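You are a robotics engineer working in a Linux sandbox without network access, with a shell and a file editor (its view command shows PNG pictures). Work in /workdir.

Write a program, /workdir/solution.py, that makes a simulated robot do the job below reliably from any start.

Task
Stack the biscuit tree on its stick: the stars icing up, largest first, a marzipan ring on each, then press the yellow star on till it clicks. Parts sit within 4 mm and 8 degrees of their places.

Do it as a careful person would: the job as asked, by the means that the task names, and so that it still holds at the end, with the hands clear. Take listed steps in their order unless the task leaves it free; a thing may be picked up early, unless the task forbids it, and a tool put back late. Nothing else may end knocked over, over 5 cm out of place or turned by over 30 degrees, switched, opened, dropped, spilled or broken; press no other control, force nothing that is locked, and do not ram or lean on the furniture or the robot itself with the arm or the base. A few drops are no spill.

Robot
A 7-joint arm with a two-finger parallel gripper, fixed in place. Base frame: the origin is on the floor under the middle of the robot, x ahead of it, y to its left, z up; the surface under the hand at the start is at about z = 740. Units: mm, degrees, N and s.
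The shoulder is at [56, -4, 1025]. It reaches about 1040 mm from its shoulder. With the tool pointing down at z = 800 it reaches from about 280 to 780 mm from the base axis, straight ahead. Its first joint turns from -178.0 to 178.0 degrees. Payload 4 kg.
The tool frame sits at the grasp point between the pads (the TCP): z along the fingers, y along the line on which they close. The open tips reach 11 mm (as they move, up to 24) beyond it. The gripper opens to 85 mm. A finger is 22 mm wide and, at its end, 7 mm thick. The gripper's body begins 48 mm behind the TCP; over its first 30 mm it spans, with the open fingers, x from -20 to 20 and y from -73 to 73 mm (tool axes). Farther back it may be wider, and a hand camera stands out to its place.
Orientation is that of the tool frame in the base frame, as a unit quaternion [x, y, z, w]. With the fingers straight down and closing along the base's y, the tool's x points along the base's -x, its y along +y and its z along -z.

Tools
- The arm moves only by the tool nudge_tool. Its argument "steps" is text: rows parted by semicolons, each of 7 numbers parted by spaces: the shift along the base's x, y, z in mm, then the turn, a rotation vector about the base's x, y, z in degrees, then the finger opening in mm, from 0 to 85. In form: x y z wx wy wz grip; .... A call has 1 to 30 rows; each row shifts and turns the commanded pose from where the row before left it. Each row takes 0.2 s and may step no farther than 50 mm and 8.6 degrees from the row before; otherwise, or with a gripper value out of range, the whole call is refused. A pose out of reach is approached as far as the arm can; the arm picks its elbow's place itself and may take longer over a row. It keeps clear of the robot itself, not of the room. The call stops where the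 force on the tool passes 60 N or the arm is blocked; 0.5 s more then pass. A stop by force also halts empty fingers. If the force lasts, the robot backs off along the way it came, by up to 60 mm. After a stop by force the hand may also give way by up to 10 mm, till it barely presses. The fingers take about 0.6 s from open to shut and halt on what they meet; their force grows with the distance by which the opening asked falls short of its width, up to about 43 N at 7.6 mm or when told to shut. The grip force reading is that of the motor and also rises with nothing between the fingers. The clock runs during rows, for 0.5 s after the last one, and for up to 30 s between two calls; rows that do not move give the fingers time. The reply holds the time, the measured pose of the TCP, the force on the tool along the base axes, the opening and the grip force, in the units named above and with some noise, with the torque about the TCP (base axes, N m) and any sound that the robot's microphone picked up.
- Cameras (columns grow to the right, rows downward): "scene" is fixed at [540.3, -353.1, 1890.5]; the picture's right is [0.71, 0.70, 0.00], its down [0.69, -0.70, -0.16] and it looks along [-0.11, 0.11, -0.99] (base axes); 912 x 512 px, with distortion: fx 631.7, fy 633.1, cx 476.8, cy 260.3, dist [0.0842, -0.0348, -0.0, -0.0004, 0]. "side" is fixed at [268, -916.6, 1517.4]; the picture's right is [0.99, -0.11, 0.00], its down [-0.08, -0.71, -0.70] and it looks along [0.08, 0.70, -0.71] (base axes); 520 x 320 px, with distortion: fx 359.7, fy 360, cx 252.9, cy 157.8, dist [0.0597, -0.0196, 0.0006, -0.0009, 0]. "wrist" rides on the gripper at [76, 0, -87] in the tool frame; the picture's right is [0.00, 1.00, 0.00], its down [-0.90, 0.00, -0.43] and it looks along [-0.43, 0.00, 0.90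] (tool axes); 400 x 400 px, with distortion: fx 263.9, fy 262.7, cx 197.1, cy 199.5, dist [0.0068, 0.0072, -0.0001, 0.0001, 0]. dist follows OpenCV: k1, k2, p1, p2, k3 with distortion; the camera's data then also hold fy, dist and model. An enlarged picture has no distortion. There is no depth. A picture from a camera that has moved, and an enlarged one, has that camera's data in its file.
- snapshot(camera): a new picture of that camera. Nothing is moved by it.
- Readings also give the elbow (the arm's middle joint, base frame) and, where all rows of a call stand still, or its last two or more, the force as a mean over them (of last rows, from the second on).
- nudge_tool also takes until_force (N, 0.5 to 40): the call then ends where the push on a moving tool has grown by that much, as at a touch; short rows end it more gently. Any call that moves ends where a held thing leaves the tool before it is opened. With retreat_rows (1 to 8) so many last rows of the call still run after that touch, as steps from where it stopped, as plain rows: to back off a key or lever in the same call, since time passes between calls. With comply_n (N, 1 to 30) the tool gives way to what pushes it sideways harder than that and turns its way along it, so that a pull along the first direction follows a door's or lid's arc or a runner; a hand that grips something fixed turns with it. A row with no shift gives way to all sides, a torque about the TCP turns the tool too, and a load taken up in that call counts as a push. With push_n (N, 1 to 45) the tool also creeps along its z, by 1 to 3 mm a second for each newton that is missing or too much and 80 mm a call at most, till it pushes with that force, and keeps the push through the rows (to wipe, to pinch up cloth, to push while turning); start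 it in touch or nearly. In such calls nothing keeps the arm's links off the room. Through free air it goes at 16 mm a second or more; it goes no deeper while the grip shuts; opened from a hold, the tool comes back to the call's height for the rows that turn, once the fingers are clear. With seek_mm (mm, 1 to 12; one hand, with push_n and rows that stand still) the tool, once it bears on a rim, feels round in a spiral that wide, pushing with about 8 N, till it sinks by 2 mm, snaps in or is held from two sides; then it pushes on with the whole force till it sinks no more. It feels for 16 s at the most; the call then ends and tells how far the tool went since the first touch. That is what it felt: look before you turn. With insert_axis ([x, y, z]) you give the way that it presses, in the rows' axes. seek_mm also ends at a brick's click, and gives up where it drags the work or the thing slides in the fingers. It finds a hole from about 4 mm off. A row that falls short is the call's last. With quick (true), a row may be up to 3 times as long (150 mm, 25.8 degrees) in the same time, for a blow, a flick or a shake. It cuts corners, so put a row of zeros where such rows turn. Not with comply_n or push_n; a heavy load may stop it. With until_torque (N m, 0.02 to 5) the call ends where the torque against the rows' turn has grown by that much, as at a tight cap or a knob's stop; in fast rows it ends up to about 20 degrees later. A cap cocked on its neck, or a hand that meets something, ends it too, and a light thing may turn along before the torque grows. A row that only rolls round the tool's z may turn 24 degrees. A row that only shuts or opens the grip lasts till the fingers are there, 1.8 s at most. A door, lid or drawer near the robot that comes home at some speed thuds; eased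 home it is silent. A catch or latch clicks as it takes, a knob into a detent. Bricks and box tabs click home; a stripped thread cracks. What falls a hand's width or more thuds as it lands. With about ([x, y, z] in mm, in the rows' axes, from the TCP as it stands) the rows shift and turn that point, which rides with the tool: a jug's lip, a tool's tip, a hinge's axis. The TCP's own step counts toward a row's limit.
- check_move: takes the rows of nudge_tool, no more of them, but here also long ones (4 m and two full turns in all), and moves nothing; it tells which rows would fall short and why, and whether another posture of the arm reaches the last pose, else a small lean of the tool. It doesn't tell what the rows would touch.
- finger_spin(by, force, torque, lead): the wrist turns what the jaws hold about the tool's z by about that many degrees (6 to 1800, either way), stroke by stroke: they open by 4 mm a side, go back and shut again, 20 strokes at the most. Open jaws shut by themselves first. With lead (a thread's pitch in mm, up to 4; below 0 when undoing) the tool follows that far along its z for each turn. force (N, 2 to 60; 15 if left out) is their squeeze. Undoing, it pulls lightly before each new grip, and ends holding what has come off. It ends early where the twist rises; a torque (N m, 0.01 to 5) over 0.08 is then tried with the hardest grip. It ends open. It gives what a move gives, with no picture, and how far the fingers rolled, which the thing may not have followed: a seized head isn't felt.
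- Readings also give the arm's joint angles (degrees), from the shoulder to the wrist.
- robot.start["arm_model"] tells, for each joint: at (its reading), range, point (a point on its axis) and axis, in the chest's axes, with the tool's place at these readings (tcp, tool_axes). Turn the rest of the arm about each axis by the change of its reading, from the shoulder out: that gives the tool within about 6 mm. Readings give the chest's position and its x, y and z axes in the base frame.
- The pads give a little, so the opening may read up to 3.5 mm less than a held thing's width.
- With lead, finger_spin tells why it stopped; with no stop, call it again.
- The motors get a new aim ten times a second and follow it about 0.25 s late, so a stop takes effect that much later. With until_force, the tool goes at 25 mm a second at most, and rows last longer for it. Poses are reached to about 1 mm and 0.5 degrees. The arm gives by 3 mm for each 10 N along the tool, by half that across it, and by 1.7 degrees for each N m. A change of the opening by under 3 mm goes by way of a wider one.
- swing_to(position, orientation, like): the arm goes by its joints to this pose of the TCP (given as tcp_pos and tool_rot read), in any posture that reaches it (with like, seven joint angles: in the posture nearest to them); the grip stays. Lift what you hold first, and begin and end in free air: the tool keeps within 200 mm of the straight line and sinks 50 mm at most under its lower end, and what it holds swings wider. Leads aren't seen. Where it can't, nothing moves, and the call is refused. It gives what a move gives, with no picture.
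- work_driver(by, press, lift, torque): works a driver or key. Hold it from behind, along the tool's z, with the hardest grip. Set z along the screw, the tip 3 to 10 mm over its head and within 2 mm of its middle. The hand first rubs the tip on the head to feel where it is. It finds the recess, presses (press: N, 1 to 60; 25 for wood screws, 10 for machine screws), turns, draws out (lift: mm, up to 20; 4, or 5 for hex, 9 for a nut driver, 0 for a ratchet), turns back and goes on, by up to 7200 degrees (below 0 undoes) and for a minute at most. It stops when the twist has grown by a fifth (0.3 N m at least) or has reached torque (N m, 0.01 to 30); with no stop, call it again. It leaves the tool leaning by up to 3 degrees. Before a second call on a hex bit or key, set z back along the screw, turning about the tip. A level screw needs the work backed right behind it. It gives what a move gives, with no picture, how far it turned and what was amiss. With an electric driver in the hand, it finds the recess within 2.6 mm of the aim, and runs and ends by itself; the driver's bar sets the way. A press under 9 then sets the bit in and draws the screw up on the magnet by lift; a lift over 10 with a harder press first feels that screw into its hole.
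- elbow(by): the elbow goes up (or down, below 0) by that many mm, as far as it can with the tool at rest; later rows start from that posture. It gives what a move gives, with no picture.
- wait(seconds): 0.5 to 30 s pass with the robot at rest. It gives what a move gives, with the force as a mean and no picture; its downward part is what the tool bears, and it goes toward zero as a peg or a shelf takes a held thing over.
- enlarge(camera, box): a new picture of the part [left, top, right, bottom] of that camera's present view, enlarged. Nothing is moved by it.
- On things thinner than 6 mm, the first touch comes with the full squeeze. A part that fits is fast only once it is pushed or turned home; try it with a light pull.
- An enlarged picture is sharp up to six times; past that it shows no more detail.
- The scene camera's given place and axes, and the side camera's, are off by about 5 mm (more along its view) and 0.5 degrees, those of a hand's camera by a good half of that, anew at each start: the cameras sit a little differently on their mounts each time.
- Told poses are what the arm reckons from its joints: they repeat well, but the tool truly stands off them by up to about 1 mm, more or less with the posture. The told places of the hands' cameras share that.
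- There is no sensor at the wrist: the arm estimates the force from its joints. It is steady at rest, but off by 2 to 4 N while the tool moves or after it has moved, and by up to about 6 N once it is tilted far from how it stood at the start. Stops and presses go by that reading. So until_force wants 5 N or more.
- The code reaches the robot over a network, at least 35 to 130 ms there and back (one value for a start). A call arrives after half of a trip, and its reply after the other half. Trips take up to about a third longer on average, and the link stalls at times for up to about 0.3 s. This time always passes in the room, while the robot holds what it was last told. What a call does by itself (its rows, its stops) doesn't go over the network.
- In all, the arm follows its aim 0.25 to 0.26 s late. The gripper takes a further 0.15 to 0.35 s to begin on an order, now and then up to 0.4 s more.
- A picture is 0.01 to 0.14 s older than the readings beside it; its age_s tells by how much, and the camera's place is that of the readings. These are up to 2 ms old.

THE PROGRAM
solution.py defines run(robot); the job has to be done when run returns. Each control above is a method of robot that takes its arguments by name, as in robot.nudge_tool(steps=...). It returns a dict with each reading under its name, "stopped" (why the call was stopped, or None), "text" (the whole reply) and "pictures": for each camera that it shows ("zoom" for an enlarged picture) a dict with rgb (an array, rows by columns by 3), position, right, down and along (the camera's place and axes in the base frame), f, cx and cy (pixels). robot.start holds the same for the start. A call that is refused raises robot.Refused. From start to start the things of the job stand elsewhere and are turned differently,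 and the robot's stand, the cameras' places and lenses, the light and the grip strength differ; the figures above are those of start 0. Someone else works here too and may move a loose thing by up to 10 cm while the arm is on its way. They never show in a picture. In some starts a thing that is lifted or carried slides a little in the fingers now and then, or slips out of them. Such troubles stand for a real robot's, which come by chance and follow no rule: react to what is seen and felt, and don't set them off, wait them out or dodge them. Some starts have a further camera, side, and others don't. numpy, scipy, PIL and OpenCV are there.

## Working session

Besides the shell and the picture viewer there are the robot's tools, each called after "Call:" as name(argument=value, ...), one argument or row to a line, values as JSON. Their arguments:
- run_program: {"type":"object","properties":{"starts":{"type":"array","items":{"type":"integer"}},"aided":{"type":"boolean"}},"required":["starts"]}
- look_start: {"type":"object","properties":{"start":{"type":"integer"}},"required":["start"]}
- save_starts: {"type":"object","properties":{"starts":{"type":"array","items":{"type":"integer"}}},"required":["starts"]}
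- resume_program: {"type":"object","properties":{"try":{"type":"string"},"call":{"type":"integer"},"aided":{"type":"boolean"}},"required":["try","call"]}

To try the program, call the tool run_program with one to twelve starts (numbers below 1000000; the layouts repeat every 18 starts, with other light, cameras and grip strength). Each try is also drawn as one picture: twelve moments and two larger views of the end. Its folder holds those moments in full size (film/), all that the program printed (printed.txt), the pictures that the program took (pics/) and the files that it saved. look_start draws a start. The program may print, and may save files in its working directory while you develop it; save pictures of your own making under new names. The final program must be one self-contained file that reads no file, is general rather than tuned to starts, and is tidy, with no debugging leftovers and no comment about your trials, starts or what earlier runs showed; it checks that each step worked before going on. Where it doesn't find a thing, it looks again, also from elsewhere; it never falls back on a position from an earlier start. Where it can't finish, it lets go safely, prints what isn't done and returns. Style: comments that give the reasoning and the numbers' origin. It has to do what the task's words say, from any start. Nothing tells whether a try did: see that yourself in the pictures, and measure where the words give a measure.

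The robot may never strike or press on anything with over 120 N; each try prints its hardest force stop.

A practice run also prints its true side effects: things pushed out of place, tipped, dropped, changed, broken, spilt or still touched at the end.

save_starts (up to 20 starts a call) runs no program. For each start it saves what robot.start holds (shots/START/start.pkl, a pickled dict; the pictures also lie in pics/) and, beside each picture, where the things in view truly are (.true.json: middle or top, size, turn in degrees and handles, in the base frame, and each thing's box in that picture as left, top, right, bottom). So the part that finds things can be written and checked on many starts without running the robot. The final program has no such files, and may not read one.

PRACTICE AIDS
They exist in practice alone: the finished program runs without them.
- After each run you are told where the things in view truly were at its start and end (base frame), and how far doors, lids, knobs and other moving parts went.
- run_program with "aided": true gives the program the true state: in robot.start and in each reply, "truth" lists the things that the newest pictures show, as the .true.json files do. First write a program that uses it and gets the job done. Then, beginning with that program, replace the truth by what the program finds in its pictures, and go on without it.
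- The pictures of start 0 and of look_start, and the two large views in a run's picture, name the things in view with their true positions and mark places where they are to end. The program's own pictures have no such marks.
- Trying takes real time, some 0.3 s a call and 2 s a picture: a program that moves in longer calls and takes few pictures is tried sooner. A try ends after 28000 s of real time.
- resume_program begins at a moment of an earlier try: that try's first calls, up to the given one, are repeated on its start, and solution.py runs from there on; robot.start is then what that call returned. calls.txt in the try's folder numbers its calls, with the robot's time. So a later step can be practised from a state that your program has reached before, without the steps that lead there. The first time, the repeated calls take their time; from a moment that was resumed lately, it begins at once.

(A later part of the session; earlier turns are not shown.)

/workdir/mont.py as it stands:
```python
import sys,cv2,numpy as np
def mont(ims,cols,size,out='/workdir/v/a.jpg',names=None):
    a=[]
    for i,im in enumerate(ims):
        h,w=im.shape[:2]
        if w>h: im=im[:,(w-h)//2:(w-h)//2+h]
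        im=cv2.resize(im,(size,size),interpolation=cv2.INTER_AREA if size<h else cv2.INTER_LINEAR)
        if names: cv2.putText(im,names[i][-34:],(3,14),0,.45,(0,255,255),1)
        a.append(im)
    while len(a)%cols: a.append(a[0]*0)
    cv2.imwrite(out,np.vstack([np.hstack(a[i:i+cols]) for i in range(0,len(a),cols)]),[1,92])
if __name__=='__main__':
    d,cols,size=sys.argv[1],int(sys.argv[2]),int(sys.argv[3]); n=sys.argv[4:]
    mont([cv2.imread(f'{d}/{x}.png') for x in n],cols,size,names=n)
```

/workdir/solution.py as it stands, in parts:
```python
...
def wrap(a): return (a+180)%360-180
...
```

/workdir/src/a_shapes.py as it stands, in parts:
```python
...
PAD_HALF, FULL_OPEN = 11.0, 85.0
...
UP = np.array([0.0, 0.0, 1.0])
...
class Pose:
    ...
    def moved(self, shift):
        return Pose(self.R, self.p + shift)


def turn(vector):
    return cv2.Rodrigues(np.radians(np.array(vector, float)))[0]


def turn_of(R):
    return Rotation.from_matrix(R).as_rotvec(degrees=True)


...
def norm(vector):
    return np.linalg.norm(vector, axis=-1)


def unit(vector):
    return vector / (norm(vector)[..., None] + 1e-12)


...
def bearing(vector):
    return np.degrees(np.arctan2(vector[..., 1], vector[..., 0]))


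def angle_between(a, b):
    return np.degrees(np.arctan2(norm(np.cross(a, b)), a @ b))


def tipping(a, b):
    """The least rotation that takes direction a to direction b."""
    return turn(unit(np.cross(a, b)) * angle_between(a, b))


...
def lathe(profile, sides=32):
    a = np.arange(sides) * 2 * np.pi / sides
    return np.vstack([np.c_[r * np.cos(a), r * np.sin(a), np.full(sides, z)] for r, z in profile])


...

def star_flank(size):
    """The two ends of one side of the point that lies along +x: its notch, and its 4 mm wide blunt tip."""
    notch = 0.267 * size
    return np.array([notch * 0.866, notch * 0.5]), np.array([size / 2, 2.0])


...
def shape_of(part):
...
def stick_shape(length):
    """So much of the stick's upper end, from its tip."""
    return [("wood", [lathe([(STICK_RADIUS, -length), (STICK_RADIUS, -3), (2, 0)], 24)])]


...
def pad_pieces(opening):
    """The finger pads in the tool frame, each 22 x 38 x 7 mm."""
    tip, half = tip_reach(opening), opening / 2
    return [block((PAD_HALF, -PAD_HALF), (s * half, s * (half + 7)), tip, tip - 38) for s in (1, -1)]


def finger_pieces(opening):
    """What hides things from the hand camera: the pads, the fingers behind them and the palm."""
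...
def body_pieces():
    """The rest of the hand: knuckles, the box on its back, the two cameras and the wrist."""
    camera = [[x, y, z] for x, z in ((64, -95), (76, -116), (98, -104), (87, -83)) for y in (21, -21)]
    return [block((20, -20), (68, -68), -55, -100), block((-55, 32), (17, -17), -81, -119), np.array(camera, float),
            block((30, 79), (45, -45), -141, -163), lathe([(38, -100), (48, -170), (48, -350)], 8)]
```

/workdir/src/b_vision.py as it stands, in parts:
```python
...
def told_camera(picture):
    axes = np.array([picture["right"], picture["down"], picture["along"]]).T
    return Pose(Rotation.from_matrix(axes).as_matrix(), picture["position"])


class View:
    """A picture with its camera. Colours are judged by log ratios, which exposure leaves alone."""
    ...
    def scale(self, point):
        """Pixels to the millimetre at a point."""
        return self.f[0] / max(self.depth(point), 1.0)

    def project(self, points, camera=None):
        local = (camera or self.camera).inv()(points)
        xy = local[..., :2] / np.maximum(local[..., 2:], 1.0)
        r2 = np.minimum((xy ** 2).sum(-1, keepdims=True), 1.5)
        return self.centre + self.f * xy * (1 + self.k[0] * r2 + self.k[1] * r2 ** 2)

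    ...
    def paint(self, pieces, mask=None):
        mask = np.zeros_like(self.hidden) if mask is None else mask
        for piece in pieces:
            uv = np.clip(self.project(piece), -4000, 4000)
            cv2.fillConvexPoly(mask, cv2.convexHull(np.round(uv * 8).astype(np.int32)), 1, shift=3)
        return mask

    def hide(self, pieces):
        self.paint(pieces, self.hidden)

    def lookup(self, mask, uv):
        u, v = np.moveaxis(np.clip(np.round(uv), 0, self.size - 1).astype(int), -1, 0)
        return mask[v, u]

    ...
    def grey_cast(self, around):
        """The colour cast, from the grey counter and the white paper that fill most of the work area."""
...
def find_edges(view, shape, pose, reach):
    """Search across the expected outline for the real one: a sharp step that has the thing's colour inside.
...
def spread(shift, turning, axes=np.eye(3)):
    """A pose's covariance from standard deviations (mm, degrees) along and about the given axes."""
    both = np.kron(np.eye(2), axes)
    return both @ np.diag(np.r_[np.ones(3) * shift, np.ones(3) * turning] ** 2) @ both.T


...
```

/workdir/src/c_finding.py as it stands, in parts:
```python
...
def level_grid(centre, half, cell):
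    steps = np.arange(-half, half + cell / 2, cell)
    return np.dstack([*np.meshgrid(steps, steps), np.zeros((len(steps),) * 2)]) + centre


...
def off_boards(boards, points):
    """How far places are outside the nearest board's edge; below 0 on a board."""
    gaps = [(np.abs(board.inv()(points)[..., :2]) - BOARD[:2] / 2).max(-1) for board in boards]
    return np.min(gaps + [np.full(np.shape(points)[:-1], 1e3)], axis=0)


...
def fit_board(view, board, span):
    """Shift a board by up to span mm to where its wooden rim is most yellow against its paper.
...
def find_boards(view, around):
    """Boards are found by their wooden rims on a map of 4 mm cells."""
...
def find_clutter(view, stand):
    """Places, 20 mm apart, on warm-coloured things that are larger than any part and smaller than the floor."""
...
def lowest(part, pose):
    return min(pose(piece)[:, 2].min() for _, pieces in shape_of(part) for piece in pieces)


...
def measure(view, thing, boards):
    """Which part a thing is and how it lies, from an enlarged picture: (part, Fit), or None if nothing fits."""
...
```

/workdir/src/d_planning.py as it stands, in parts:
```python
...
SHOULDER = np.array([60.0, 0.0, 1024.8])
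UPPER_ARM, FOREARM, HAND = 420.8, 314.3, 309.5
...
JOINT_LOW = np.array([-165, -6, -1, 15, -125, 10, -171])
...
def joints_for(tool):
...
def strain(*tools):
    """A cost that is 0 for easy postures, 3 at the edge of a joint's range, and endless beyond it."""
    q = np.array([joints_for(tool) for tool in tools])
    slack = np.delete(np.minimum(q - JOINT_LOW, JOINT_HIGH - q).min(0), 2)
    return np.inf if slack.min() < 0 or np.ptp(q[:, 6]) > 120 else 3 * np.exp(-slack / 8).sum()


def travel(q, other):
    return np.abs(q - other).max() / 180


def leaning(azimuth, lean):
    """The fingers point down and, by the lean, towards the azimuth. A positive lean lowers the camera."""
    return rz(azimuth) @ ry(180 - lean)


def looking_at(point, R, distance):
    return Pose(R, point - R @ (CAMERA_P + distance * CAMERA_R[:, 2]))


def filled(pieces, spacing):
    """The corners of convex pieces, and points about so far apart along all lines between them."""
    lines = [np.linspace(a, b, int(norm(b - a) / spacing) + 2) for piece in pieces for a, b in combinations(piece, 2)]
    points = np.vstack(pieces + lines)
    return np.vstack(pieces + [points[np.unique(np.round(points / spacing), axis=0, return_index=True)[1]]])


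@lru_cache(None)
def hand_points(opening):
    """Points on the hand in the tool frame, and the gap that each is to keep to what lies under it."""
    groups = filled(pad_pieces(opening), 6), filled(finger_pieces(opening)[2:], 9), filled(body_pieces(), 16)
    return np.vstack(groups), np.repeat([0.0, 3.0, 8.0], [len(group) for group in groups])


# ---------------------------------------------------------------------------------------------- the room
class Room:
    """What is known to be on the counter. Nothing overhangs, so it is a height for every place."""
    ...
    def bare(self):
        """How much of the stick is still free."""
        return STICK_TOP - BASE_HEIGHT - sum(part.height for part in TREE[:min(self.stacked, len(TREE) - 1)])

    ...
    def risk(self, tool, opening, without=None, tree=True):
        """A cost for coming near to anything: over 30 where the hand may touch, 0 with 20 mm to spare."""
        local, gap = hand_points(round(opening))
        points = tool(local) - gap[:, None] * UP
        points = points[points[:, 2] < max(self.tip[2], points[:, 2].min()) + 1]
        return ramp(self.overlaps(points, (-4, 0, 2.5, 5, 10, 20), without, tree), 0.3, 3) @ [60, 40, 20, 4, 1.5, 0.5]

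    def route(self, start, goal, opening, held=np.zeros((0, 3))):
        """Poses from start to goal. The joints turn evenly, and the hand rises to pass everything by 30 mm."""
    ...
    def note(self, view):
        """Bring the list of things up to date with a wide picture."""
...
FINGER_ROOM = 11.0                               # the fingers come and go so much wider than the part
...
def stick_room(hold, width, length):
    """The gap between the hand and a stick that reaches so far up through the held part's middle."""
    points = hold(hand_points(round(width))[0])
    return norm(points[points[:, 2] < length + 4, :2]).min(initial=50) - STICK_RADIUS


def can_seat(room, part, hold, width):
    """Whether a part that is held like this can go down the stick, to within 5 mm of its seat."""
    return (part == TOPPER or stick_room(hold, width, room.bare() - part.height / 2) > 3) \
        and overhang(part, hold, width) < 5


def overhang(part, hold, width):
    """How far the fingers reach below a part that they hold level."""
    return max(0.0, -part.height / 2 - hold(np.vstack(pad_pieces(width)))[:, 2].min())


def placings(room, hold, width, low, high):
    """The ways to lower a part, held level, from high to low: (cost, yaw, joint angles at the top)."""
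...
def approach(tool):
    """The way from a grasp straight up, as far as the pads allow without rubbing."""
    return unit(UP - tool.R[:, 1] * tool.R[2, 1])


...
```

```bash
cd /workdir && python3 - <<'E'
s=open('src/d_planning.py').read()
i=s.index('def filled'); j=s.index('# ---------------------------------------------------------------------------------------------- the room')
s=s[:i]+'''def filled(piece, spacing):
    """The corners of a convex piece, and points about so far apart along all lines between them."""
    points = np.vstack([np.linspace(a, b, int(norm(b - a) / spacing) + 2) for a, b in combinations(piece, 2)])
    return np.vstack([piece, points[np.unique(np.round(points / spacing), axis=0, return_index=True)[1]]])


@lru_cache(None)
def hand_solids(opening):
    """Each piece of the hand as points in the tool frame, with the gap that it is to keep to what lies under it."""
    pads, fingers = pad_pieces(opening), finger_pieces(opening)[2:]
    return [(filled(piece, spacing), gap) for pieces, spacing, gap in ((pads, 6, 0), (fingers, 10, 3), (body_pieces(), 18, 8))
            for piece in pieces]


def hand_points(opening):
    solids = hand_solids(round(opening))
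    return np.vstack([points for points, _ in solids]), np.concatenate([[gap] * len(points) for points, gap in solids])


'''+s[j:]
s=s.replace("hand_points(round(opening))","hand_points(opening)")
s=s.replace('''    points = hold(hand_points(round(width))[0])
    return norm(points[points[:, 2] < length + 4, :2]).min(initial=50) - STICK_RADIUS
''','''    gaps = [50.0]
    for points, _ in hand_solids(round(width)):
        points = hold(points).astype(np.float32)
        beside = points[points[:, 2] < length + 4, :2]
        if len(beside):
            gaps.append(-cv2.pointPolygonTest(cv2.convexHull(beside), (0, 0), True))
    return min(gaps) - STICK_RADIUS
''')
open('src/d_planning.py','w').write(s)
E
cat > src/e_hand.py <<'E'


# ---------------------------------------------------------------------------------------------- the hand
class Mishap(Exception):
    """A step that didn't work, but may on another try."""


class Hand:
    """Moves and pictures. Rows are steps from the commanded pose, so that pose is kept here as the aim."""

    def __init__(self, robot):
        self.robot, self.reading = robot, robot.start
        self.aim, self.opening = self.measured(), FULL_OPEN
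        self.mount, self.cast = Pose(CAMERA_R, CAMERA_P), (0, 0)
        self.lens = robot.start["pictures"]["wrist"]

    def measured(self):
        return Pose(Rotation.from_quat(self.reading["tool_rot"]).as_matrix(), self.reading["tcp_pos"])

    def follow(self, path, **options):
        """Go through the poses, one a row. Returns whether the arm got to the end."""
        for first in range(0, len(path), 30):
            poses = [self.aim] + path[first:first + 30]
            rows = [[*(b.p - a.p), *turn_of(b.R @ a.R.T), self.opening] for a, b in zip(poses, poses[1:])]
            steps = ";".join(" ".join(f"{value:.3f}" for value in row) for row in rows)
            self.reading = self.robot.nudge_tool(steps=steps, **options)
            if self.reading["stopped"] or "out of reach" in self.reading["text"]:
                self.aim = self.measured()
                return False
            self.aim = poses[-1]
        return True

    def through(self, poses, step=24.0, **options):
        """Go in straight lines through the poses, by at most step mm and 7 degrees a row."""
        path = []
        for a, b in zip([self.aim] + poses, poses):
            shift, turning = b.p - a.p, turn_of(b.R @ a.R.T)
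            count = int(np.ceil(max(norm(shift) / step, norm(turning) / 7) - 1e-3))
            path += [Pose(turn(turning * k / count) @ a.R, a.p + shift * k / count) for k in range(1, count + 1)]
        return self.follow(path, **options)

    def move(self, *poses, **options):
        if not self.through(list(poses), **options):
            raise Mishap(f"a move was cut short ({self.reading['stopped'] or 'out of reach'})")

    def swing(self, goal):
        self.reading = self.robot.swing_to(position=goal.p.tolist(), like=joints_for(goal).tolist(),
                                           orientation=Rotation.from_matrix(goal.R).as_quat().tolist())
        self.aim = self.measured() if self.reading["stopped"] else goal
        if self.reading["stopped"]:
            raise Mishap(f"a swing was cut short ({self.reading['stopped']})")

    def grip(self, opening):
        self.opening = float(np.clip(opening, 0, FULL_OPEN))
        self.follow([self.aim] * 3)

    def holds(self):
        """Fingers that press on something stay wider than they were told to, with their motor under load."""
        return self.reading["grasp_force"] > 1.2 and self.reading["grip_width"] > max(self.opening + 0.3, 5)

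    def look(self, points=None):
        """A view from the hand camera: the whole picture, or enlarged (up to six times) around these points."""
        if points is None:
            picture = self.robot.snapshot(camera="wrist")["pictures"]["wrist"]
        else:
            wide = View(self.lens, self.aim @ self.mount)
            uv, full = wide.project(points), wide.size.min()
            side = int(np.clip(np.ptp(uv, axis=0).max(), full / 6, full))
            corner = np.clip((uv.min(0) + uv.max(0) - side) / 2, 0, wide.size - side).astype(int)
            picture = self.robot.enlarge(camera="wrist", box=[*corner.tolist(), *(corner + side).tolist()])["pictures"]["zoom"]
        # The camera's told place gives the tool's pose with more digits than the readings do.
        tool = told_camera(picture) @ Pose(CAMERA_R, CAMERA_P).inv()
        view = View(picture, tool @ self.mount, self.cast)
        view.tool = tool
        view.hide([tool(piece) for piece in finger_pieces(self.reading["grip_width"])])
        return view


def ball(centre, radius):
    corners = np.mgrid[-1:2, -1:2, -1:2].reshape(3, -1).T
    return centre + radius * unit(corners)
E
cat > src/f_job.py <<'E'


# ---------------------------------------------------------------------------------------------- the job
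# How far short of a part's width the fingers are told to close, and the squeeze that is wanted: marzipan
# keeps a dent from 7 N on, a biscuit cracks in a hard grip, and the yellow star must not slide when pressed.
SQUEEZE = {"ring": (2.1, 4.2), "star": (5.0, 15.0), "topper": (TOPPER_PLATE, None)}
SWING_HEIGHT = COUNTER + STICK_TOP + 80         # a swing may sink by 50 mm, and the fingertips hang 24 mm lower


class Job:
    def __init__(self, robot):
        self.robot, self.hand, self.room = robot, Hand(robot), Room()
        self.scene_shift, self.scene_cast = np.zeros(3), (0, 0)
        self.hold = None                         # the tool's pose in the frame of the part that it carries

    # ------------------------------------------------------------------ getting about
    def rise(self):
        """Go up clear of the stick, drawing in where the arm would be too short for that."""
        goal = self.hand.aim.moved(UP * max(0, SWING_HEIGHT - self.hand.aim.p[2]))
        while joints_for(goal)[3] < JOINT_LOW[3]:
            goal = goal.moved(-10 * unit((goal.p - SHOULDER) * [1, 1, 0]))
        self.hand.through([goal], step=40)

    def swing(self, goals):
        """Swing to the first of these poses that the arm finds a way to."""
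        self.rise()
        for goal in goals:
            try:
                return self.hand.swing(goal)
            except self.robot.Refused:
                continue
        raise Mishap("the arm finds no way there")

    def go(self, goal, part=None):
        """Take the hand, and the part in it, over everything to a pose."""
        held = self.hold.inv()(lathe([(part.size / 2, -part.height / 2), (0, -part.height / 2)], 12)) if part else np.zeros((0, 3))
        self.hand.move(*self.room.route(self.hand.aim, goal, self.hand.reading["grip_width"], held))

    def look_down_at(self, point, turned=0):
        """Bring the camera over a place, as steeply as the arm allows; turned asks for another side."""
        now, options = joints_for(self.hand.aim), []
        outward = unit((point - SHOULDER) * [1, 1, 0])
        for slant in (0, 10, -10, 20, 30):
            for azimuth in range(0, 360, 20):
                R = turn(np.cross(outward, UP) * slant) @ leaning(azimuth, -25.5)
                goal = looking_at(point, R, 0)
                goal = looking_at(point, R, (SWING_HEIGHT - goal.p[2]) / np.cos(np.radians(slant)))
                wanted = np.r_[now[:6], wrap(turned) if turned else now[6] / 2]
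                options.append((strain(goal) + abs(slant) / 8 + travel(joints_for(goal), wanted), goal))
        self.swing([goal for cost, goal in sorted(options, key=lambda option: option[0])[:12] if cost < np.inf])

    # ------------------------------------------------------------------ surveying
    def overview(self):
        """The scene camera's picture, less what the arm hides."""
        picture = self.robot.snapshot(camera="scene")["pictures"]["scene"]
        view = View(picture, told_camera(picture).moved(self.scene_shift), self.scene_cast)
        view.hide(arm_pieces(self.hand.aim, self.hand.reading["elbow"]))
        return view

    def park(self, around):
        """Put the arm where it hides least of the counter around a place from the scene camera."""
        picture, options = self.robot.start["pictures"]["scene"], []
        view = View(picture, told_camera(picture))
        grid = level_grid(around, 480, 20).reshape(-1, 3)
        uv = view.project(grid[(norm(grid - around) < 480) & (grid[:, :2] @ unit(around[:2]) > 250)])
        for side in range(-75, 76, 25):
            heading = bearing(around) + side
            goal = Pose(leaning(heading + 180, 0), rz(heading) @ [400, 0, SWING_HEIGHT + 40])
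            q = joints_for(goal)
            elbow = SHOULDER + UPPER_ARM * (rz(q[0]) @ ry(q[1]))[:, 2]
            options.append((view.lookup(view.paint(arm_pieces(goal, elbow)), uv).mean() + abs(side) / 3000, goal))
        self.swing([goal for _, goal in sorted(options, key=lambda option: option[0])])

    def find_stand(self):
        """Where the stand roughly is: from the scene camera, else from the hand camera on a sweep."""
        for heading in (None, 0, -45, 45, -90, 90):
            if heading is not None:
                self.look_down_at(rz(heading) @ [560, 0, COUNTER])
            for look in (self.overview, self.hand.look):
                stand = find_stand(look())
                if stand is not None:
                    return stand
        raise Mishap("the stand is nowhere to be seen")

    def calibrate(self, stand):
        """Find the hand camera's true mount, and the stick's tip, from views of that tip from all round."""
        hand, nominal = self.hand, Pose(CAMERA_R, CAMERA_P)
        rough, sights = stand + STICK_TOP * UP, []
        self.room.tip = rough

        def misses(x):
            # The mount is off by about 3 mm and 0.3 degrees, and the arm by 0.4 mm anew in each posture.
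            mount, errors = nominal @ Pose(turn(x[3:6]), x[:3]), [x[:3] / 3, x[3:6] / 0.35, x[6:9] / [10, 10, 2], x[9:] / 0.4]
            for (view, points, normals, edges), slip in zip(sights, x[9:].reshape(-1, 3)):
                uv = view.project(points + rough + x[6:9] + slip, view.tool @ mount)
                errors.append(((edges - uv) * normals).sum(1) * np.sqrt(12 / len(uv)) / 0.6)
            return np.concatenate(errors)

        outward = bearing(stand - SHOULDER)
        for side, lean, distance in ((-50, 30, 300), (-50, 35, 150), (-100, 15, 150), (180, 5, 150),
                                     (100, 15, 150), (50, 35, 150), (50, -5, 300)):
            goals = [looking_at(self.room.tip, leaning(outward + side, lean - less), distance) for less in (0, 10, 20)]
            goal = min(goals, key=lambda goal: strain(goal) > 2)
            if strain(goal) == np.inf:
                continue
            self.go(goal)
            view = hand.look(ball(self.room.tip - 8 * UP, 28))
            found = fit(view, stick_shape(45), Pose(p=self.room.tip), spread(5, 0.4), 14)
            if found.match > 0.5:
                points, normals, edges, ok = find_edges(view, stick_shape(45), found.pose, 3)
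                sights.append((view, points[ok] - found.pose.p, normals[ok], edges[ok]))
                sights[-1] = (view, found.pose.inv()(points[ok]), normals[ok], edges[ok])
                x = least_squares(misses, np.zeros(9 + 3 * len(sights))).x
                hand.mount, self.room.tip = nominal @ Pose(turn(x[3:6]), x[:3]), rough + x[6:9]
        if len(sights) < 4:
            raise Mishap("the stick's tip can't be made out")

    def survey(self):
        self.park(self.room.stand())
        view = self.overview()
        for board in find_boards(view, self.room.stand()):
            if off_boards(self.room.boards, board.p) > 0:
                self.room.boards.append(board)
        self.room.clutter = find_clutter(view, self.room.stand())
        self.room.note(view)

    def prepare(self):
        stand = self.find_stand()
        self.look_down_at(stand)
        self.hand.cast = self.hand.look().grey_cast(stand)
        close = find_stand(self.hand.look())
        self.calibrate(stand if close is None else close)
        # The scene camera's error is taken out where it can be seen: at the stand.
        self.park(self.room.stand())
        view = self.overview()
        seen = find_stand(view)
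        self.scene_cast = view.grey_cast(self.room.stand())
        self.scene_shift = np.zeros(3) if seen is None else (self.room.stand() - seen) * [1, 1, 0]
        self.survey()

    def inspect(self, thing):
        """Look at a thing from above. Returns its Fit, or None if it isn't there or isn't what it seemed."""
        room = self.room
        self.look_down_at(thing.p, 100 * thing.failures)
        view = self.hand.look()
        room.boards = [fit_board(view, board, 6)[0] for board in room.boards]
        room.note(view)
        if thing not in room.things:
            return None
        result = measure(self.hand.look(ball(thing.p, thing.part.size / 2 + 24)), thing, room.boards)
        if result is None:
            thing.failures += 1
            return None
        thing.part, found = result
        thing.checked, thing.strength = True, 1.0
        thing.p, thing.top = found.pose.p, 2 * found.pose.p[2] - lowest(thing.part, found.pose)
        return found

    def likeliest(self, part):
        """The known thing that is most likely this part and has given least trouble."""
        def doubt(thing):
            if thing.part.kind != part.kind or thing.checked and thing.part != part:
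                return np.inf
            return (abs(thing.part.size - part.size) / 11 + thing.failures / (1 + thing.checked) + 2 * (1 - thing.strength)
                    + norm(thing.p - self.room.tip) / 1000)
        thing = min(self.room.things, key=doubt, default=None)
        return thing, doubt(thing) if thing else np.inf

    def find(self, part):
        """The part as (Thing, Fit). Where it isn't known, survey anew, then sweep the counter with the hand camera."""
        outward = bearing(self.room.tip)
        sweep = [rz(outward + side) @ [radius, 0, COUNTER]
                 for radius, sides in ((450, (-60, -20, 20, 60)), (780, (50, 25, 0, -25, -50))) for side in sides]
        for patience, place in enumerate([None] + sweep + [None]):
            for _ in range(12):
                thing, doubt = self.likeliest(part)
                if doubt > 2 + patience / 2:
                    break
                found = self.inspect(thing)
                if found and thing.part == part:
                    return thing, found
            if place is None:
                self.survey()
            else:
                self.look_down_at(place)
                self.room.note(self.hand.look())
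        raise Mishap("it is nowhere to be seen")

    # ------------------------------------------------------------------ taking a part
    def settled(self, part, found):
        """A part that is seen to lie about level on the counter or a board does so exactly."""
        pose, cov = found.pose, found.cov + spread([1.5, 1.5, 3], 2)
        axis = pose.R[:, 2] * np.sign(pose.R[2, 2])
        for floor in self.room.stand()[2] + np.array([0, BOARD[2]]):
            if angle_between(axis, UP) < 5 and abs(pose.p[2] - part.height / 2 - floor) < 6:
                pose = Pose(tipping(axis, UP) @ pose.R, [*pose.p[:2], floor + part.height / 2])
                cov = spread([2.5, 2.5, 0.5], [0.6, 0.6, 4])
        return pose, cov

    def squeeze(self, part, width):
        short, wanted = SQUEEZE[part.kind]
        self.hand.grip(width + 2)                # so that the pads don't meet the part at full speed
        self.hand.grip(width - short)
        for _ in range(2):
            force = self.hand.reading["grasp_force"]
            if wanted and not 0.7 < force / wanted < 1.35:
                self.hand.grip(self.hand.opening - np.clip((wanted - force) / 4, -2, 2))       # about 4 N for each mm
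        if not self.hand.holds() or abs(self.hand.reading["grip_width"] + 1 - width) > 4.5:
            raise Mishap("the fingers didn't close on it properly")

    def take(self, thing, found):
        hand, part = self.hand, thing.part
        pose, cov = self.settled(part, found)
        for _ in range(3):
            plan = plan_grasp(self.room, thing, pose)
            if plan is None:
                raise Mishap("the hand has no room to take it")
            grasp, pose = plan
            tool = pose @ grasp.hold
            hand.opening = FULL_OPEN             # wide open, the fingers are out of the camera's way
            self.go(tool.moved(100 * UP))
            hand.move(tool.moved(45 * UP))
            view = hand.look(ball(pose.p, part.size / 2 + 14))
            found = fit(view, shape_of(part), pose, cov, 10)
            if found.match < 0.5:
                raise Mishap("it is no longer where it was")
            pose, planned = found.pose, tool
            tool = pose @ grasp.hold
            if norm(tool.p - planned.p) < 5 and norm(turn_of(tool.R @ planned.R.T)) < 4:
                break
        hand.grip(grasp.width + FINGER_ROOM)
        tool = tool.moved(UP * max(0, self.room.stand()[2] + 0.8 - tool(np.vstack(pad_pieces(grasp.width)))[:, 2].min()))
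        hand.move(tool.moved(25 * approach(tool)), tool, step=12, until_force=8)
        self.squeeze(part, grasp.width)
        self.hold = pose.inv() @ tool
        self.room.things.remove(thing)
        hand.move(tool.moved(6 * approach(tool)), tool.moved(45 * UP), step=10)

    # ------------------------------------------------------------------ putting it on
    def sight(self, part):
        """Measure anew how the part sits in the fingers. Returns the picture, which also shows the stick's tip."""
        hand = self.hand
        if not hand.holds():
            raise Mishap("it slipped out of the fingers")
        middle = (hand.aim @ self.hold.inv()).p
        near = [ball(self.room.tip - 8 * UP, 14)] if norm(self.room.tip - middle) < 80 else []
        view = hand.look(np.vstack([ball(middle, part.size / 2 + 8)] + near))
        guess = view.tool @ self.hold.inv()
        # The pads centre a part and square it; it can only slide along them and swing between them.
        best = fit(view, shape_of(part), guess, spread([1.0, 1.0, 1.0], [1.5, 3, 1.5], view.tool.R), 0, slack=3.5)
        for swing in (0, -15, 15, -30, 30, -50, 50, -75, 75):
            if best.match > 0.75:
                break
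            swung = view.tool @ Pose(ry(swing), (np.eye(3) - ry(swing)) @ [5, 0, 15]) @ self.hold.inv()
            found = fit(view, shape_of(part), swung, spread([6, 1.5, 6], [3, 12, 3], view.tool.R), 12)
            best = found if found.match > best.match + 0.05 else best
        if best.match < 0.45:
            raise Mishap("it can't be made out in the fingers")
        self.hold = best.pose.inv() @ view.tool
        view.hide([best.pose(piece) for piece in shape_of(part)[-1][1]])
        return view

    def level_hold(self, p):
        """The tool's pose that has the held part level, with its middle at p and its heading as it is."""
        R = self.hand.aim.R @ self.hold.R.T
        return Pose(tipping(R[:, 2], UP) @ R, p) @ self.hold

    def carry(self, part, low, high):
        """Bring the part level to high, turned so that the arm can lower it from there to low."""
        now = joints_for(self.hand.aim)
        ways = placings(self.room, self.hold, self.hand.reading["grip_width"], low, high)
        if not ways:
            raise Mishap("the arm can't put it there the way it is held")
        _, yaw, _ = min(ways, key=lambda way: way[0] + travel(now, way[2]))
        self.go(Pose(rz(yaw), high) @ self.hold, part)

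    def over_tip(self, part):
        """Hold the part over the stick, high enough to see both. Returns where its middle is as it meets the tip."""
        room = self.room
        hover = room.tip + UP * (part.height / 2 + 0.35 * part.size + 6)
        for _ in range(3):
            self.carry(part, room.seat(part), hover)
            view = self.sight(part)
            if not can_seat(room, part, self.hold, self.hand.reading["grip_width"]):
                raise Mishap("it sits in the fingers so that it can't go down the stick")
            if norm(turn_of(self.level_hold(hover).R @ self.hand.aim.R.T)) < 8:
                break
        # Measured in one picture, the part and the tip share the errors of the camera and the arm.
        tip = fit(view, stick_shape(min(40, room.bare())), Pose(p=room.tip), spread(0.8, 0.1), 0)
        return (tip.pose.p if tip.match > 0.4 else room.tip) + UP * part.height / 2

    def thread(self, part):
        hand, room = self.hand, self.room
        for _ in range(4):
            start = self.over_tip(part)
            before = self.hold
            hand.move(self.level_hold(start + 8 * UP), step=12)
            # 5 mm down, the hole is past the tip's cone. A miss shows as a stop, or as the part pushed up in the fingers.
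            entered = hand.through([self.level_hold(start - 5 * UP)], step=4, until_force=7)
            self.sight(part)
            if entered and (before @ self.hold.inv()).p[2] < 2.5:
                break
            hand.move(hand.aim.moved(20 * UP), step=8)
        else:
            raise Mishap("it doesn't go on the stick")
        for _ in range(3):
            seat = room.seat(part)[2] + 1 + overhang(part, self.hold, hand.reading["grip_width"])
            if hand.through([self.level_hold([*start[:2], seat])], until_force=8) or not hand.holds():
                break
            if (hand.aim @ self.hold.inv()).p[2] < seat + 3:
                break
            self.sight(part)
        self.let_go()

    def press_on(self):
        hand = self.hand
        start = self.over_tip(TOPPER)
        hand.move(self.level_hold(start + 5 * UP), step=8)
        home = self.level_hold([*start[:2], self.room.seat(TOPPER)[2]])
        # The arm gives, so each millimetre that it is sent too deep adds 1.5 to 3 N.
        for depth in (0, 4, 8, 12):
            hand.through([home.moved(-depth * UP)], step=3)
            if "snap" in hand.reading["text"] or "click" in hand.reading["text"]:
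                break
        else:
            hand.move(home.moved(30 * UP), step=5)
            raise Mishap("it didn't click")
        hand.through([home.moved(-5 * UP)], step=3)
        hand.through([Pose(home.R, [*home.p[:2], hand.measured().p[2]])], step=3)
        self.let_go()

    def let_go(self):
        self.hand.grip(self.hand.reading["grip_width"] + FINGER_ROOM)
        self.hold = None
        self.hand.through([self.hand.aim.moved(30 * UP)], step=10)

    def is_seated(self, part):
        """Whether the camera, from where it is, sees the part level on its seat and the right way up."""
        seat = self.room.seat(part)
        view = self.hand.look(ball(seat, part.size / 2 + 12))
        yaws = {"ring": [0], "star": range(0, 60, 10), "topper": range(0, 180, 20)}[part.kind]
        best = max((fit(view, shape_of(part), Pose(rz(yaw), seat), spread([1, 1, 2], [2, 2, 10]), 0) for yaw in yaws),
                   key=lambda found: found.match)
        return best.match > 0.5 and norm(best.pose.p - seat) < 4 and angle_between(best.pose.R[:, 2], UP) < 8

    # ------------------------------------------------------------------ the whole
    def add(self, part):
        thing, found = self.find(part)
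        try:
            self.take(thing, found)
        except Mishap:
            thing.failures += 1
            raise
        self.press_on() if part == TOPPER else self.thread(part)
        if not self.is_seated(part):
            print("NOT SEATED")

    def recover(self, part):
        self.let_go()

    def build(self):
        self.prepare()
        for part in TREE:
            for _ in range(3):
                try:
                    self.add(part)
                    break
                except Mishap as mishap:
                    print(f"{part.kind} {self.room.stacked + 1}: {mishap}")
                    self.recover(part)
            else:
                raise Mishap("gave up")
            self.room.stacked += 1


def run(robot):
    job = Job(robot)
    try:
        job.build()
    except Mishap as mishap:
        print("not done", mishap)
    job.rise()
E
cat > devwrap.py <<'E'


# ======== development wrapper (not part of the final file)
import pickle as _pk, traceback as _tb, time as _time
np.set_printoptions(precision=1, suppress=True, linewidth=220)
_D = dict(truth=None, views=[], n=0, out=open('dev.txt', 'w'), job=None)
def _p(*a):
    j = _D['job']; print('%5.0f #%d' % (j.hand.reading['time'] if j else 0, _D['n']), *a, file=_D['out'], flush=True)
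class _Robot:
    def __init__(s, r): s.r = r; s.start = r.start; s.Refused = r.Refused
    def __getattr__(s, name):
        def f(**kw):
            _D['n'] += 1
            try: r = getattr(s.r, name)(**kw)
            except s.r.Refused as e: _p('REFUSED', name, e); raise
            if r.get('pictures'): _D['truth'] = r.get('truth')
            if 'tcp_pos' in r:
                x = [l for l in r['text'].split('\n') if l.split(':')[0] not in ('time','tcp_pos','tool_rot','force','moment','grip_width','grasp_force','joint angles','elbow','chest position','chest axes',"joints allow a turn about the tool's z of") and 'mean' not in l]
                _p('   .', name[:5], r['tcp_pos'], 'F', r['force'], 'g', r['grip_width'], r['grasp_force'], np.round(r['joint angles']).astype(int), '!!' * bool(x), *x)
            return r
        return f
_vi = View.__init__
def _vinit(s, picture, camera, cast=(0, 0)):
    _vi(s, picture, camera, cast); s._a = (picture, camera, cast); s._fits = []; s._truth = _D['truth']
View.__init__ = _vinit
_fit = fit
def fit(view, shape, guess, cov, search, slack=2.5):
    f = _fit(view, shape, guess, cov, search, slack); view._fits.append((shape, guess, cov, search, slack, f)); return f
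def _keep(cls, name):
    g = getattr(cls, name)
    def f(s, *a, **k):
        v = g(s, *a, **k); v._name = '%d_%s_%d' % (len(_D['views']), _tb.extract_stack()[-2].name, _D['job'].room.stacked); _D['views'].append(v)
        for o in _D['views'][-6:-5]:
            if 'calib' not in o._name: o.colours = {}; o.rgb = o.redness = o.yellowness = None
        return v
    setattr(cls, name, f)
_keep(Hand, 'look'); _keep(Job, 'overview')
def _tell(v):
    o = [v._name]
    for col in dict.fromkeys(x[0][0][0] for x in v._fits):
        fs = [x for x in v._fits if x[0][0][0] == col]; sh, g, _, _, _, f = max(fs, key=lambda x: x[-1].match)
        o.append('%s n%d m%.2f p%s d%s tilt%.1f' % (col, len(fs), f.match, f.pose.p, f.pose.p - g.p, angle_between(UP, f.pose.R[:, 2] * np.sign(f.pose.R[2, 2]))))
        T = [t for t in v._truth or [] if t['name'][:4] == dict(green='star', cream='marz', yellow='suga', wood='tree', baked='star')[col]]
        if T:
            c = [np.array(t['centre']) + [0, 0, 93 * (col == 'wood')] for t in T]; i = np.argmin(norm(np.array(c) - f.pose.p)); o.append('ERR%s t%d' % (f.pose.p - c[i], T[i]['tilt']))
    return ' '.join(o)
def _trace(name, after):
    g = getattr(Job, name)
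    def f(s, *a, **k):
        try: r = g(s, *a, **k)
        except Mishap as e: _p('MISHAP', name, e, '|', _tell(_D['views'][-1])); raise
        _p(name, after(s, r, *a)); return r
    setattr(Job, name, f)
_last = lambda s, r, *a: _tell(_D['views'][-1])
for _n in ('inspect', 'take', 'sight', 'over_tip'): _trace(_n, _last)
_trace('is_seated', lambda s, r, *a: '%s %s' % (r, _tell(_D['views'][-1])))
_trace('calibrate', lambda s, r, *a: '%s %s tip %s\n%s' % (s.hand.mount.p - CAMERA_P, turn_of(CAMERA_R.T @ s.hand.mount.R).round(2).tolist(), s.room.tip, '\n'.join(_tell(v) for v in _D['views'] if 'calib' in v._name)))
_trace('survey', lambda s, r, *a: '%d boards %d clutter ' % (len(s.room.boards), len(s.room.clutter)) + ' '.join('%s%d%s%.1f' % (t.part.kind[0], t.part.size, t.p[:2].astype(int), t.strength) for t in s.room.things))
for _n in ('recover', 'set_down', 'turn_over', 'push_down'):
    if hasattr(Job, _n): _trace(_n, lambda s, r, *a: r)
_pg = plan_grasp
def plan_grasp(room, thing, pose, *a):
    r = _pg(room, thing, pose, *a)
    _p('plan', thing.part.kind, thing.part.size, r and 'cost %.1f lean %.0f width %.0f q%s' % (r[0].cost, angle_between(-UP, r[0].hold.R[:, 2]) * -np.sign(r[0].hold.R[2, 0]), r[0].width, joints_for(r[1] @ r[0].hold).round()))
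    return r
_ji = Job.__init__
def _jinit(s, robot): _ji(s, robot); _D['job'] = s
Job.__init__ = _jinit
_run = run
def run(robot):
    t0 = _time.time(); c0 = _time.process_time()
    try: _run(_Robot(robot))
    except Exception: _p(_tb.format_exc()); print(_tb.format_exc()[-700:])
    P = lambda p: (p.R, p.p)
    _pk.dump([dict(name=v._name, picture=v._a[0], camera=P(v.camera), cast=v._a[2], tool=P(getattr(v, 'tool', Pose())), hidden=np.packbits(v.hidden), truth=v._truth,
                   fits=[(sh, P(g), c, se, sl, P(f.pose), f.match) for sh, g, c, se, sl, f in v._fits]) for v in _D['views']], open('log.pkl', 'wb'))
    print('stacked', _D['job'].room.stacked, 'real %.0f cpu %.0f' % (_time.time() - t0, _time.process_time() - c0))
E
cat > build.sh <<'E'
#!/bin/sh
# build.sh [dev]
cat /workdir/src/[a-z]_*.py > /workdir/solution.py
[ "$1" = dev ] && cat /workdir/devwrap.py >> /workdir/solution.py
[ -n "$2" ] && cat /workdir/$2 >> /workdir/solution.py
python3 -m py_compile /workdir/solution.py && wc -l /workdir/solution.py
E
chmod +x build.sh; cat > dev.py <<'E'
import glob,pickle,json,sys,time
for f in sorted(glob.glob('/workdir/src/[a-z]_*.py')): exec(compile(open(f).read(),f,'exec'))
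from mont import mont
np.set_printoptions(precision=2,suppress=True,linewidth=200)
def draw(view,shape,pose,k=2,im=None):
    if im is None: im=cv2.resize(view.rgb[:,:,::-1].astype('u1'),None,fx=k,fy=k)
    P,n,e,ok=find_edges(view,shape,pose,4); uv=view.project(P); m=np.abs(((e-uv)*n).sum(1))
    for u,o,d in zip(uv,ok,m): cv2.circle(im,tuple(int(x) for x in (u+.5)*k),2,(255,0,0) if o and d<max(1,.25*view.scale(pose.p)) else (255,0,255),-1)
    return im
def load(run): return pickle.load(open(glob.glob(f'/workdir/runs/{run}/log.pkl')[0],'rb'))
def view_of(e):
    v=View(e['picture'],Pose(*e['camera']),e['cast']); v.tool=Pose(*e['tool']); v.hidden=np.unpackbits(e['hidden'])[:v.hidden.size].reshape(v.hidden.shape).copy(); return v
def overlay(e):
    v=view_of(e); im=cv2.resize(np.ascontiguousarray(e['picture']['rgb'][:,:,::-1]),None,fx=2,fy=2)
    cv2.drawContours(im,[c*2 for c in cv2.findContours(v.hidden,1,1)[0]],-1,(0,0,255),1)
    for col in dict.fromkeys(x[0][0][0] for x in e['fits']):
        f=max([x for x in e['fits'] if x[0][0][0]==col],key=lambda x:x[-1]); draw(v,f[0],Pose(*f[5]),im=im)
    return im
if __name__=='__main__':
    # python3 dev.py RUN cols size indices/substring...
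    L=load(sys.argv[1]); sel=[e for i,e in enumerate(L) if any((a==str(i)) if a.isdigit() else (i in range(*map(int,a.split('-'))) if a[0].isdigit() else a in e['name']) for a in sys.argv[4:])]
    mont([overlay(e) for e in sel],int(sys.argv[2]),int(sys.argv[3]),names=[e['name'] for e in sel])
E
./build.sh dev
```

```text
1420 /workdir/solution.py
```

Call:
run_program(
  starts=[12],
  aided=true,
)

```text
start 12: the program ran to its end; ended at 0 s after 1 calls; force stops 0; side effects: none; picture: runs/008_start12/film.png
truly, at the start (base frame, mm): tree stand middle [542.0, -258.0, 834.0], turned -134.0 degrees; star biscuit middle [677.0, -348.0, 745.0], turned -129.0 degrees; marzipan ring middle [682.0, -127.0, 764.0], turned 129.0 degrees; star biscuit middle [314.0, -405.0, 763.0], turned -113.0 degrees; marzipan ring middle [355.0, -154.0, 746.0], turned 75.0 degrees; star biscuit middle [516.0, -503.0, 745.0], turned -94.0 degrees; marzipan ring middle [647.0, 119.0, 746.0], turned 82.0 degrees; star biscuit middle [752.0, -202.0, 763.0], turned -93.0 degrees; marzipan ring middle [561.0, -113.0, 746.0], turned -12.0 degrees; star biscuit middle [377.0, -553.0, 763.0], turned 67.0 degrees; marzipan ring middle [253.0, -258.0, 746.0], turned -167.0 degrees; star biscuit middle [748.0, 92.0, 745.0], turned 131.0 degrees; marzipan ring middle [486.0, -102.0, 746.0], turned -48.0 degrees; star biscuit middle [846.0, 13.0, 745.0], turned -76.0 degrees; marzipan ring middle [177.0, -330.0, 746.0], turned 164.0 degrees; sugar star middle [500.0, -141.0, 763.0], turned 52.0 degrees
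truly, at the end (base frame, mm): tree stand middle [542.0, -258.0, 834.0], turned -134.0 degrees; star biscuit middle [677.0, -348.0, 745.0], turned -129.0 degrees; marzipan ring middle [682.0, -127.0, 764.0], turned 129.0 degrees; star biscuit middle [314.0, -405.0, 763.0], turned -113.0 degrees; marzipan ring middle [355.0, -154.0, 746.0], turned 75.0 degrees; star biscuit middle [516.0, -503.0, 745.0], turned -94.0 degrees; marzipan ring middle [647.0, 119.0, 746.0], turned 82.0 degrees; star biscuit middle [752.0, -202.0, 763.0], turned -93.0 degrees; marzipan ring middle [561.0, -113.0, 746.0], turned -12.0 degrees; star biscuit middle [377.0, -553.0, 763.0], turned 67.0 degrees; marzipan ring middle [253.0, -258.0, 746.0], turned -167.0 degrees; star biscuit middle [748.0, 92.0, 745.0], turned 131.0 degrees; marzipan ring middle [486.0, -102.0, 746.0], turned -48.0 degrees; star biscuit middle [846.0, 13.0, 745.0], turned -76.0 degrees; marzipan ring middle [177.0, -330.0, 746.0], turned 164.0 degrees; sugar star middle [500.0, -141.0, 763.0], turned 52.0 degrees
 1340, in run
    job.build()
    ~~~~~~~~~^^
  File "solution.py", line 1323, in build
    self.prepare()
    ~~~~~~~~~~~~^^
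  File "solution.py", line 1089, in prepare
    stand = self.find_stand()
  File "solution.py", line 1041, in find_stand
    stand = find_stand(look())
                       ~~~~^^
  File "solution.py", line 1375, in f
    v = g(s, *a, **k); v._name = '%d_%s_%d' % (len(_D['views']), _tb.extract_stack()[-2].name, _D['job'].room.stacked); _D['views'].append(v)
  File "solution.py", line 1018, in overview
    view.hide(arm_pieces(self.hand.aim, self.hand.reading["elbow"]))
              ^^^^^^^^^^
NameError: name 'arm_pieces' is not defined. Did you mean: 'pad_pieces'?

stacked 0 real 2 cpu 0
```

```bash
cd /workdir && python3 - <<'E'
s=open('src/e_hand.py').read()
i=s.index('\n\ndef ball'); ball=s[i:]; s=s[:i]
open('src/e_hand.py','w').write(s)
s=open('src/a_shapes.py').read()
s=s.replace('def star_flank',ball.strip()+'\n\n\ndef star_flank')
open('src/a_shapes.py','w').write(s)
s=open('src/d_planning.py').read()
s=s.replace('def filled(','''def arm_pieces(tool, elbow):
    """The whole arm, roughly: links of 55 mm radius, and the hand."""
    joints = [SHOULDER - 280 * UP, SHOULDER, np.array(elbow), tool([0, 0, -HAND])]
    links = [np.vstack([ball(a, 55), ball(b, 55)]) for a, b in zip(joints, joints[1:])]
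    return links + [tool(piece) for piece in finger_pieces(FULL_OPEN) + body_pieces()]


def filled(''')
open('src/d_planning.py','w').write(s)
E
cat > undefined.py <<'E'
import symtable,builtins,sys
src=open('/workdir/solution.py').read(); t=symtable.symtable(src,'s','exec'); G={s.get_name() for s in t.get_symbols() if s.is_assigned() or s.is_imported() or s.is_namespace()}|set(dir(builtins))
used=set()
def w(t):
    for s in t.get_symbols():
        if s.is_global() and s.is_referenced():
            used.add(s.get_name())
            if s.get_name() not in G: print('UNDEFINED',t.get_name(),s.get_name())
    for c in t.get_children(): w(c)
w(t)
if len(sys.argv)>1: print('unused',G-used-set(dir(builtins)))
E
echo 'python3 /workdir/undefined.py' >> build.sh; ./build.sh dev
```

```text
1427 /workdir/solution.py
```

Call:
run_program(
  starts=[12],
  aided=true,
)

```text
start 12: the program ran to its end; ended at 106 s after 59 calls; force stops 0; side effects: none; picture: runs/009_start12/film.png
truly, at the start (base frame, mm): tree stand middle [542.0, -258.0, 834.0], turned -134.0 degrees; star biscuit middle [677.0, -348.0, 745.0], turned -129.0 degrees; marzipan ring middle [682.0, -127.0, 764.0], turned 129.0 degrees; star biscuit middle [314.0, -405.0, 763.0], turned -113.0 degrees; marzipan ring middle [355.0, -154.0, 746.0], turned 75.0 degrees; star biscuit middle [516.0, -503.0, 745.0], turned -94.0 degrees; marzipan ring middle [647.0, 119.0, 746.0], turned 82.0 degrees; star biscuit middle [752.0, -202.0, 763.0], turned -93.0 degrees; marzipan ring middle [561.0, -113.0, 746.0], turned -12.0 degrees; star biscuit middle [377.0, -553.0, 763.0], turned 67.0 degrees; marzipan ring middle [253.0, -258.0, 746.0], turned -167.0 degrees; star biscuit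 middle [748.0, 92.0, 745.0], turned 131.0 degrees; marzipan ring middle [486.0, -102.0, 746.0], turned -48.0 degrees; star biscuit middle [846.0, 13.0, 745.0], turned -76.0 degrees; marzipan ring middle [177.0, -330.0, 746.0], turned 164.0 degrees; sugar star middle [500.0, -141.0, 763.0], turned 52.0 degrees
truly, at the end (base frame, mm): tree stand middle [542.0, -258.0, 834.0], turned -134.0 degrees; star biscuit middle [680.0, -352.0, 745.0], turned -128.0 degrees; marzipan ring middle [682.0, -127.0, 764.0], turned 129.0 degrees; star biscuit middle [314.0, -405.0, 763.0], turned -113.0 degrees; marzipan ring middle [355.0, -154.0, 746.0], turned 75.0 degrees; star biscuit middle [516.0, -503.0, 745.0], turned -94.0 degrees; marzipan ring middle [647.0, 119.0, 746.0], turned 82.0 degrees; star biscuit middle [752.0, -202.0, 763.0], turned -93.0 degrees; marzipan ring middle [561.0, -113.0, 746.0], turned -12.0 degrees; star biscuit middle [377.0, -553.0, 763.0], turned 67.0 degrees; marzipan ring middle [253.0, -258.0, 746.0], turned -167.0 degrees; star biscuit middle [748.0, 92.0, 745.0], turned 131.0 degrees; marzipan ring middle [486.0, -102.0, 746.0], turned -48.0 degrees; star biscuit middle [846.0, 13.0, 745.0], turned -76.0 degrees; marzipan ring middle [177.0, -330.0, 746.0], turned 164.0 degrees; sugar star middle [500.0, -141.0, 763.0], turned 52.0 degrees
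star 1: the fingers didn't close on it properly
star 1: the hand has no room to take it
star 1: the fingers didn't close on it properly
not done gave up
stacked 0 real 70 cpu 9
```

```bash
cd /workdir && sed -n '10,45p' runs/009_start12/dev.txt | cut -c1-400; python3 dev.py 009_start12 4 400 calib 12-17
```

```text
   32 #19 calibrate [-1.6  1.5  3.1] [-0.38, -0.14, -0.09] tip [ 542.1 -257.4  927.4]
3_calibrate_0 wood n1 m0.86 p[ 540.6 -257.3  925.7] d[-1.4  1.1 -1.3] tilt0.2 ERR[-1.4  0.7 -1.3] t0
4_calibrate_0 wood n1 m0.97 p[ 540.6 -255.9  927.3] d[0.4 1.  0.4] tilt0.1 ERR[-1.4  2.1  0.3] t0
5_calibrate_0 wood n1 m0.88 p[ 543.1 -254.6  928.7] d[2.2 1.3 1.8] tilt0.4 ERR[1.1 3.4 1.7] t0
6_calibrate_0 wood n1 m0.90 p[ 541.4 -257.9  928. ] d[-1.8 -0.2  0.5] tilt0.4 ERR[-0.6  0.1  1. ] t0
7_calibrate_0 wood n1 m0.74 p[ 541.7 -257.7  925.6] d[-0.5 -0.4 -2.5] tilt0.5 ERR[-0.3  0.3 -1.4] t0
8_calibrate_0 wood n1 m0.95 p[ 542.3 -257.1  928.8] d[0.4 0.6 0.4] tilt0.2 ERR[0.3 0.9 1.8] t0
9_calibrate_0 wood n1 m0.85 p[ 543.  -256.2  931.9] d[1.1 1.4 2.8] tilt0.9 ERR[1.  1.8 4.9] t0
   32 #20    . swing [400.0, -2.7, 1047.3] F [0.8, -1.0, 0.9] g 85.2 0.3 [ -6   5  -5 101   0  74   0] 
   40 #22    . swing [400.0, -2.8, 1047.4] F [0.7, -0.9, 1.2] g 85.2 0.1 [ -6   5  -5 101   0  74   0] 
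   40 #23 survey 2 boards 30 clutter s58[746  94]1.0 s108[ 312 -407]1.0 s48[845  15]1.0 s78[ 753 -200]1.0 s68[ 376 -554]1.0 s108[ 678 -347]1.0 s88[ 517 -503]1.0 t41[ 499 -138]0.8 r24[ 170 -329]0.8 r24[ 247 -257]0.9 r24[ 352 -152]1.0 r24[ 682 -124]0.9 r24[ 559 -109]0.9 r24[483 -99]0.9 r24[644 124]0.9 r24[747 479]0.5
   40 #24    . swing [653.8, -327.4, 1007.2] F [-0.2, 1.2, -0.2] g 85.2 0.0 [-26  36   1  69   7  51 -17] 
   45 #26 inspect 13_inspect_0 green n3 m0.97 p[ 676.9 -345.8  741.4] d[-0.   0.1 -3.4] tilt0.9 ERR[-0.1  2.2 -3.6] t0
   45 #26 plan star 108 cost 0.4 lean 20 width 57 q[-21.  56.   0.  74.  22.  36. 125.]
   45 #27    . nudge [660.6, -306.2, 871.7] F [0.4, -0.7, 0.5] g 85.2 0.1 [-34  50 -26  70  41  53 107] 
   54 #28    . nudge [661.2, -304.7, 863.2] F [0.1, -0.3, 1.3] g 85.2 0.1 [-34  52 -27  70  44  54 115] 
   54 #29    . nudge [661.0, -304.0, 808.3] F [0.2, 0.2, -0.1] g 85.2 0.1 [-34  55 -26  72  47  48 111] 
   56 #31    . nudge [661.0, -304.0, 808.7] F [0.2, 0.1, -0.7] g 68.4 0.0 [-34  55 -26  72  47  48 111] 
   57 #32    . nudge [662.3, -307.0, 763.7] F [-0.6, 0.9, 0.6] g 68.4 0.0 [-33  59 -23  73  50  44 108] 
   60 #33    . nudge [663.0, -307.0, 765.2] F [-0.1, 0.6, 1.6] g 59.1 0.6 [-32  59 -23  73  50  44 108] 
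   61 #34    . nudge [662.8, -306.5, 766.2] F [-0.7, 0.3, 4.4] g 52.8 1.3 [-33  59 -23  73  49  44 108] 
   63 #35    . nudge [662.7, -306.7, 766.3] F [1.3, 0.4, 3.3] g 50.1 0.1 [-32  59 -23  73  50  44 108] 
   65 #36    . nudge [663.3, -306.8, 766.4] F [0.9, 1.4, 4.1] g 48.9 0.9 [-33  59 -23  73  50  44 108] 
   67 #36 MISHAP take the fingers didn't close on it properly | 14_take_0 green n1 m0.73 p[ 678.1 -348.1  743.4] d[ 1.2 -2.3 -2. ] tilt0.2 ERR[ 1.1 -0.1 -1.6] t0
   67 #37    . nudge [663.0, -306.7, 766.3] F [0.1, 1.0, 0.1] g 59.7 0.1 [-32  59 -23  73  50  44 108] 
   69 #38    . nudge [662.4, -306.6, 794.4] F [-0.5, 1.2, -0.7] g 59.7 0.0 [-33  56 -24  73  48  46 109] 
   70 #38 recover None
   70 #39    . nudge [662.4, -306.2, 1007.6] F [-0.1, 0.2, 0.2] g 59.7 0.0 [-34  45 -31  56  38  72 125] 
   72 #40    . swing [282.2, -418.3, 1007.2] F [2.1, 1.1, -2.0] g 59.7 0.1 [-78  26   0  86 -26  74 107] 
   76 #42 inspect 16_inspect_0 green n3 m0.79 p[ 313.6 -403.5  723.4] d[ -0.1   0.5 -43. ] tilt2.6 ERR[ -0.4   1.5 -39.6] t0
   76 #42 plan star 108 None
   76 #42 MISHAP take the hand has no room to take it | 16_inspect_0 green n3 m0.79 p[ 313.6 -403.5  723.4] d[ -0.1   0.5 -43. ] tilt2.6 ERR[ -0.4   1.5 -39.6] t0
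   76 #43    . nudge [282.5, -418.2, 1006.9] F [1.6, 0.8, -1.5] g 70.8 0.0 [-78  26   0  86 -26  74 107] 
   79 #44    . nudge [282.4, -418.0, 1037.7] F [0.1, 1.1, -1.8] g 70.8 0.0 [-78  24   0  83 -26  78 105] 
   80 #44 recover None
   80 #45    . swing [647.0, -356.2, 1006.9] F [-0.8, 0.4, -0.3] g 70.8 0.0 [-42  46  -2  51 -22  72  66] 
```

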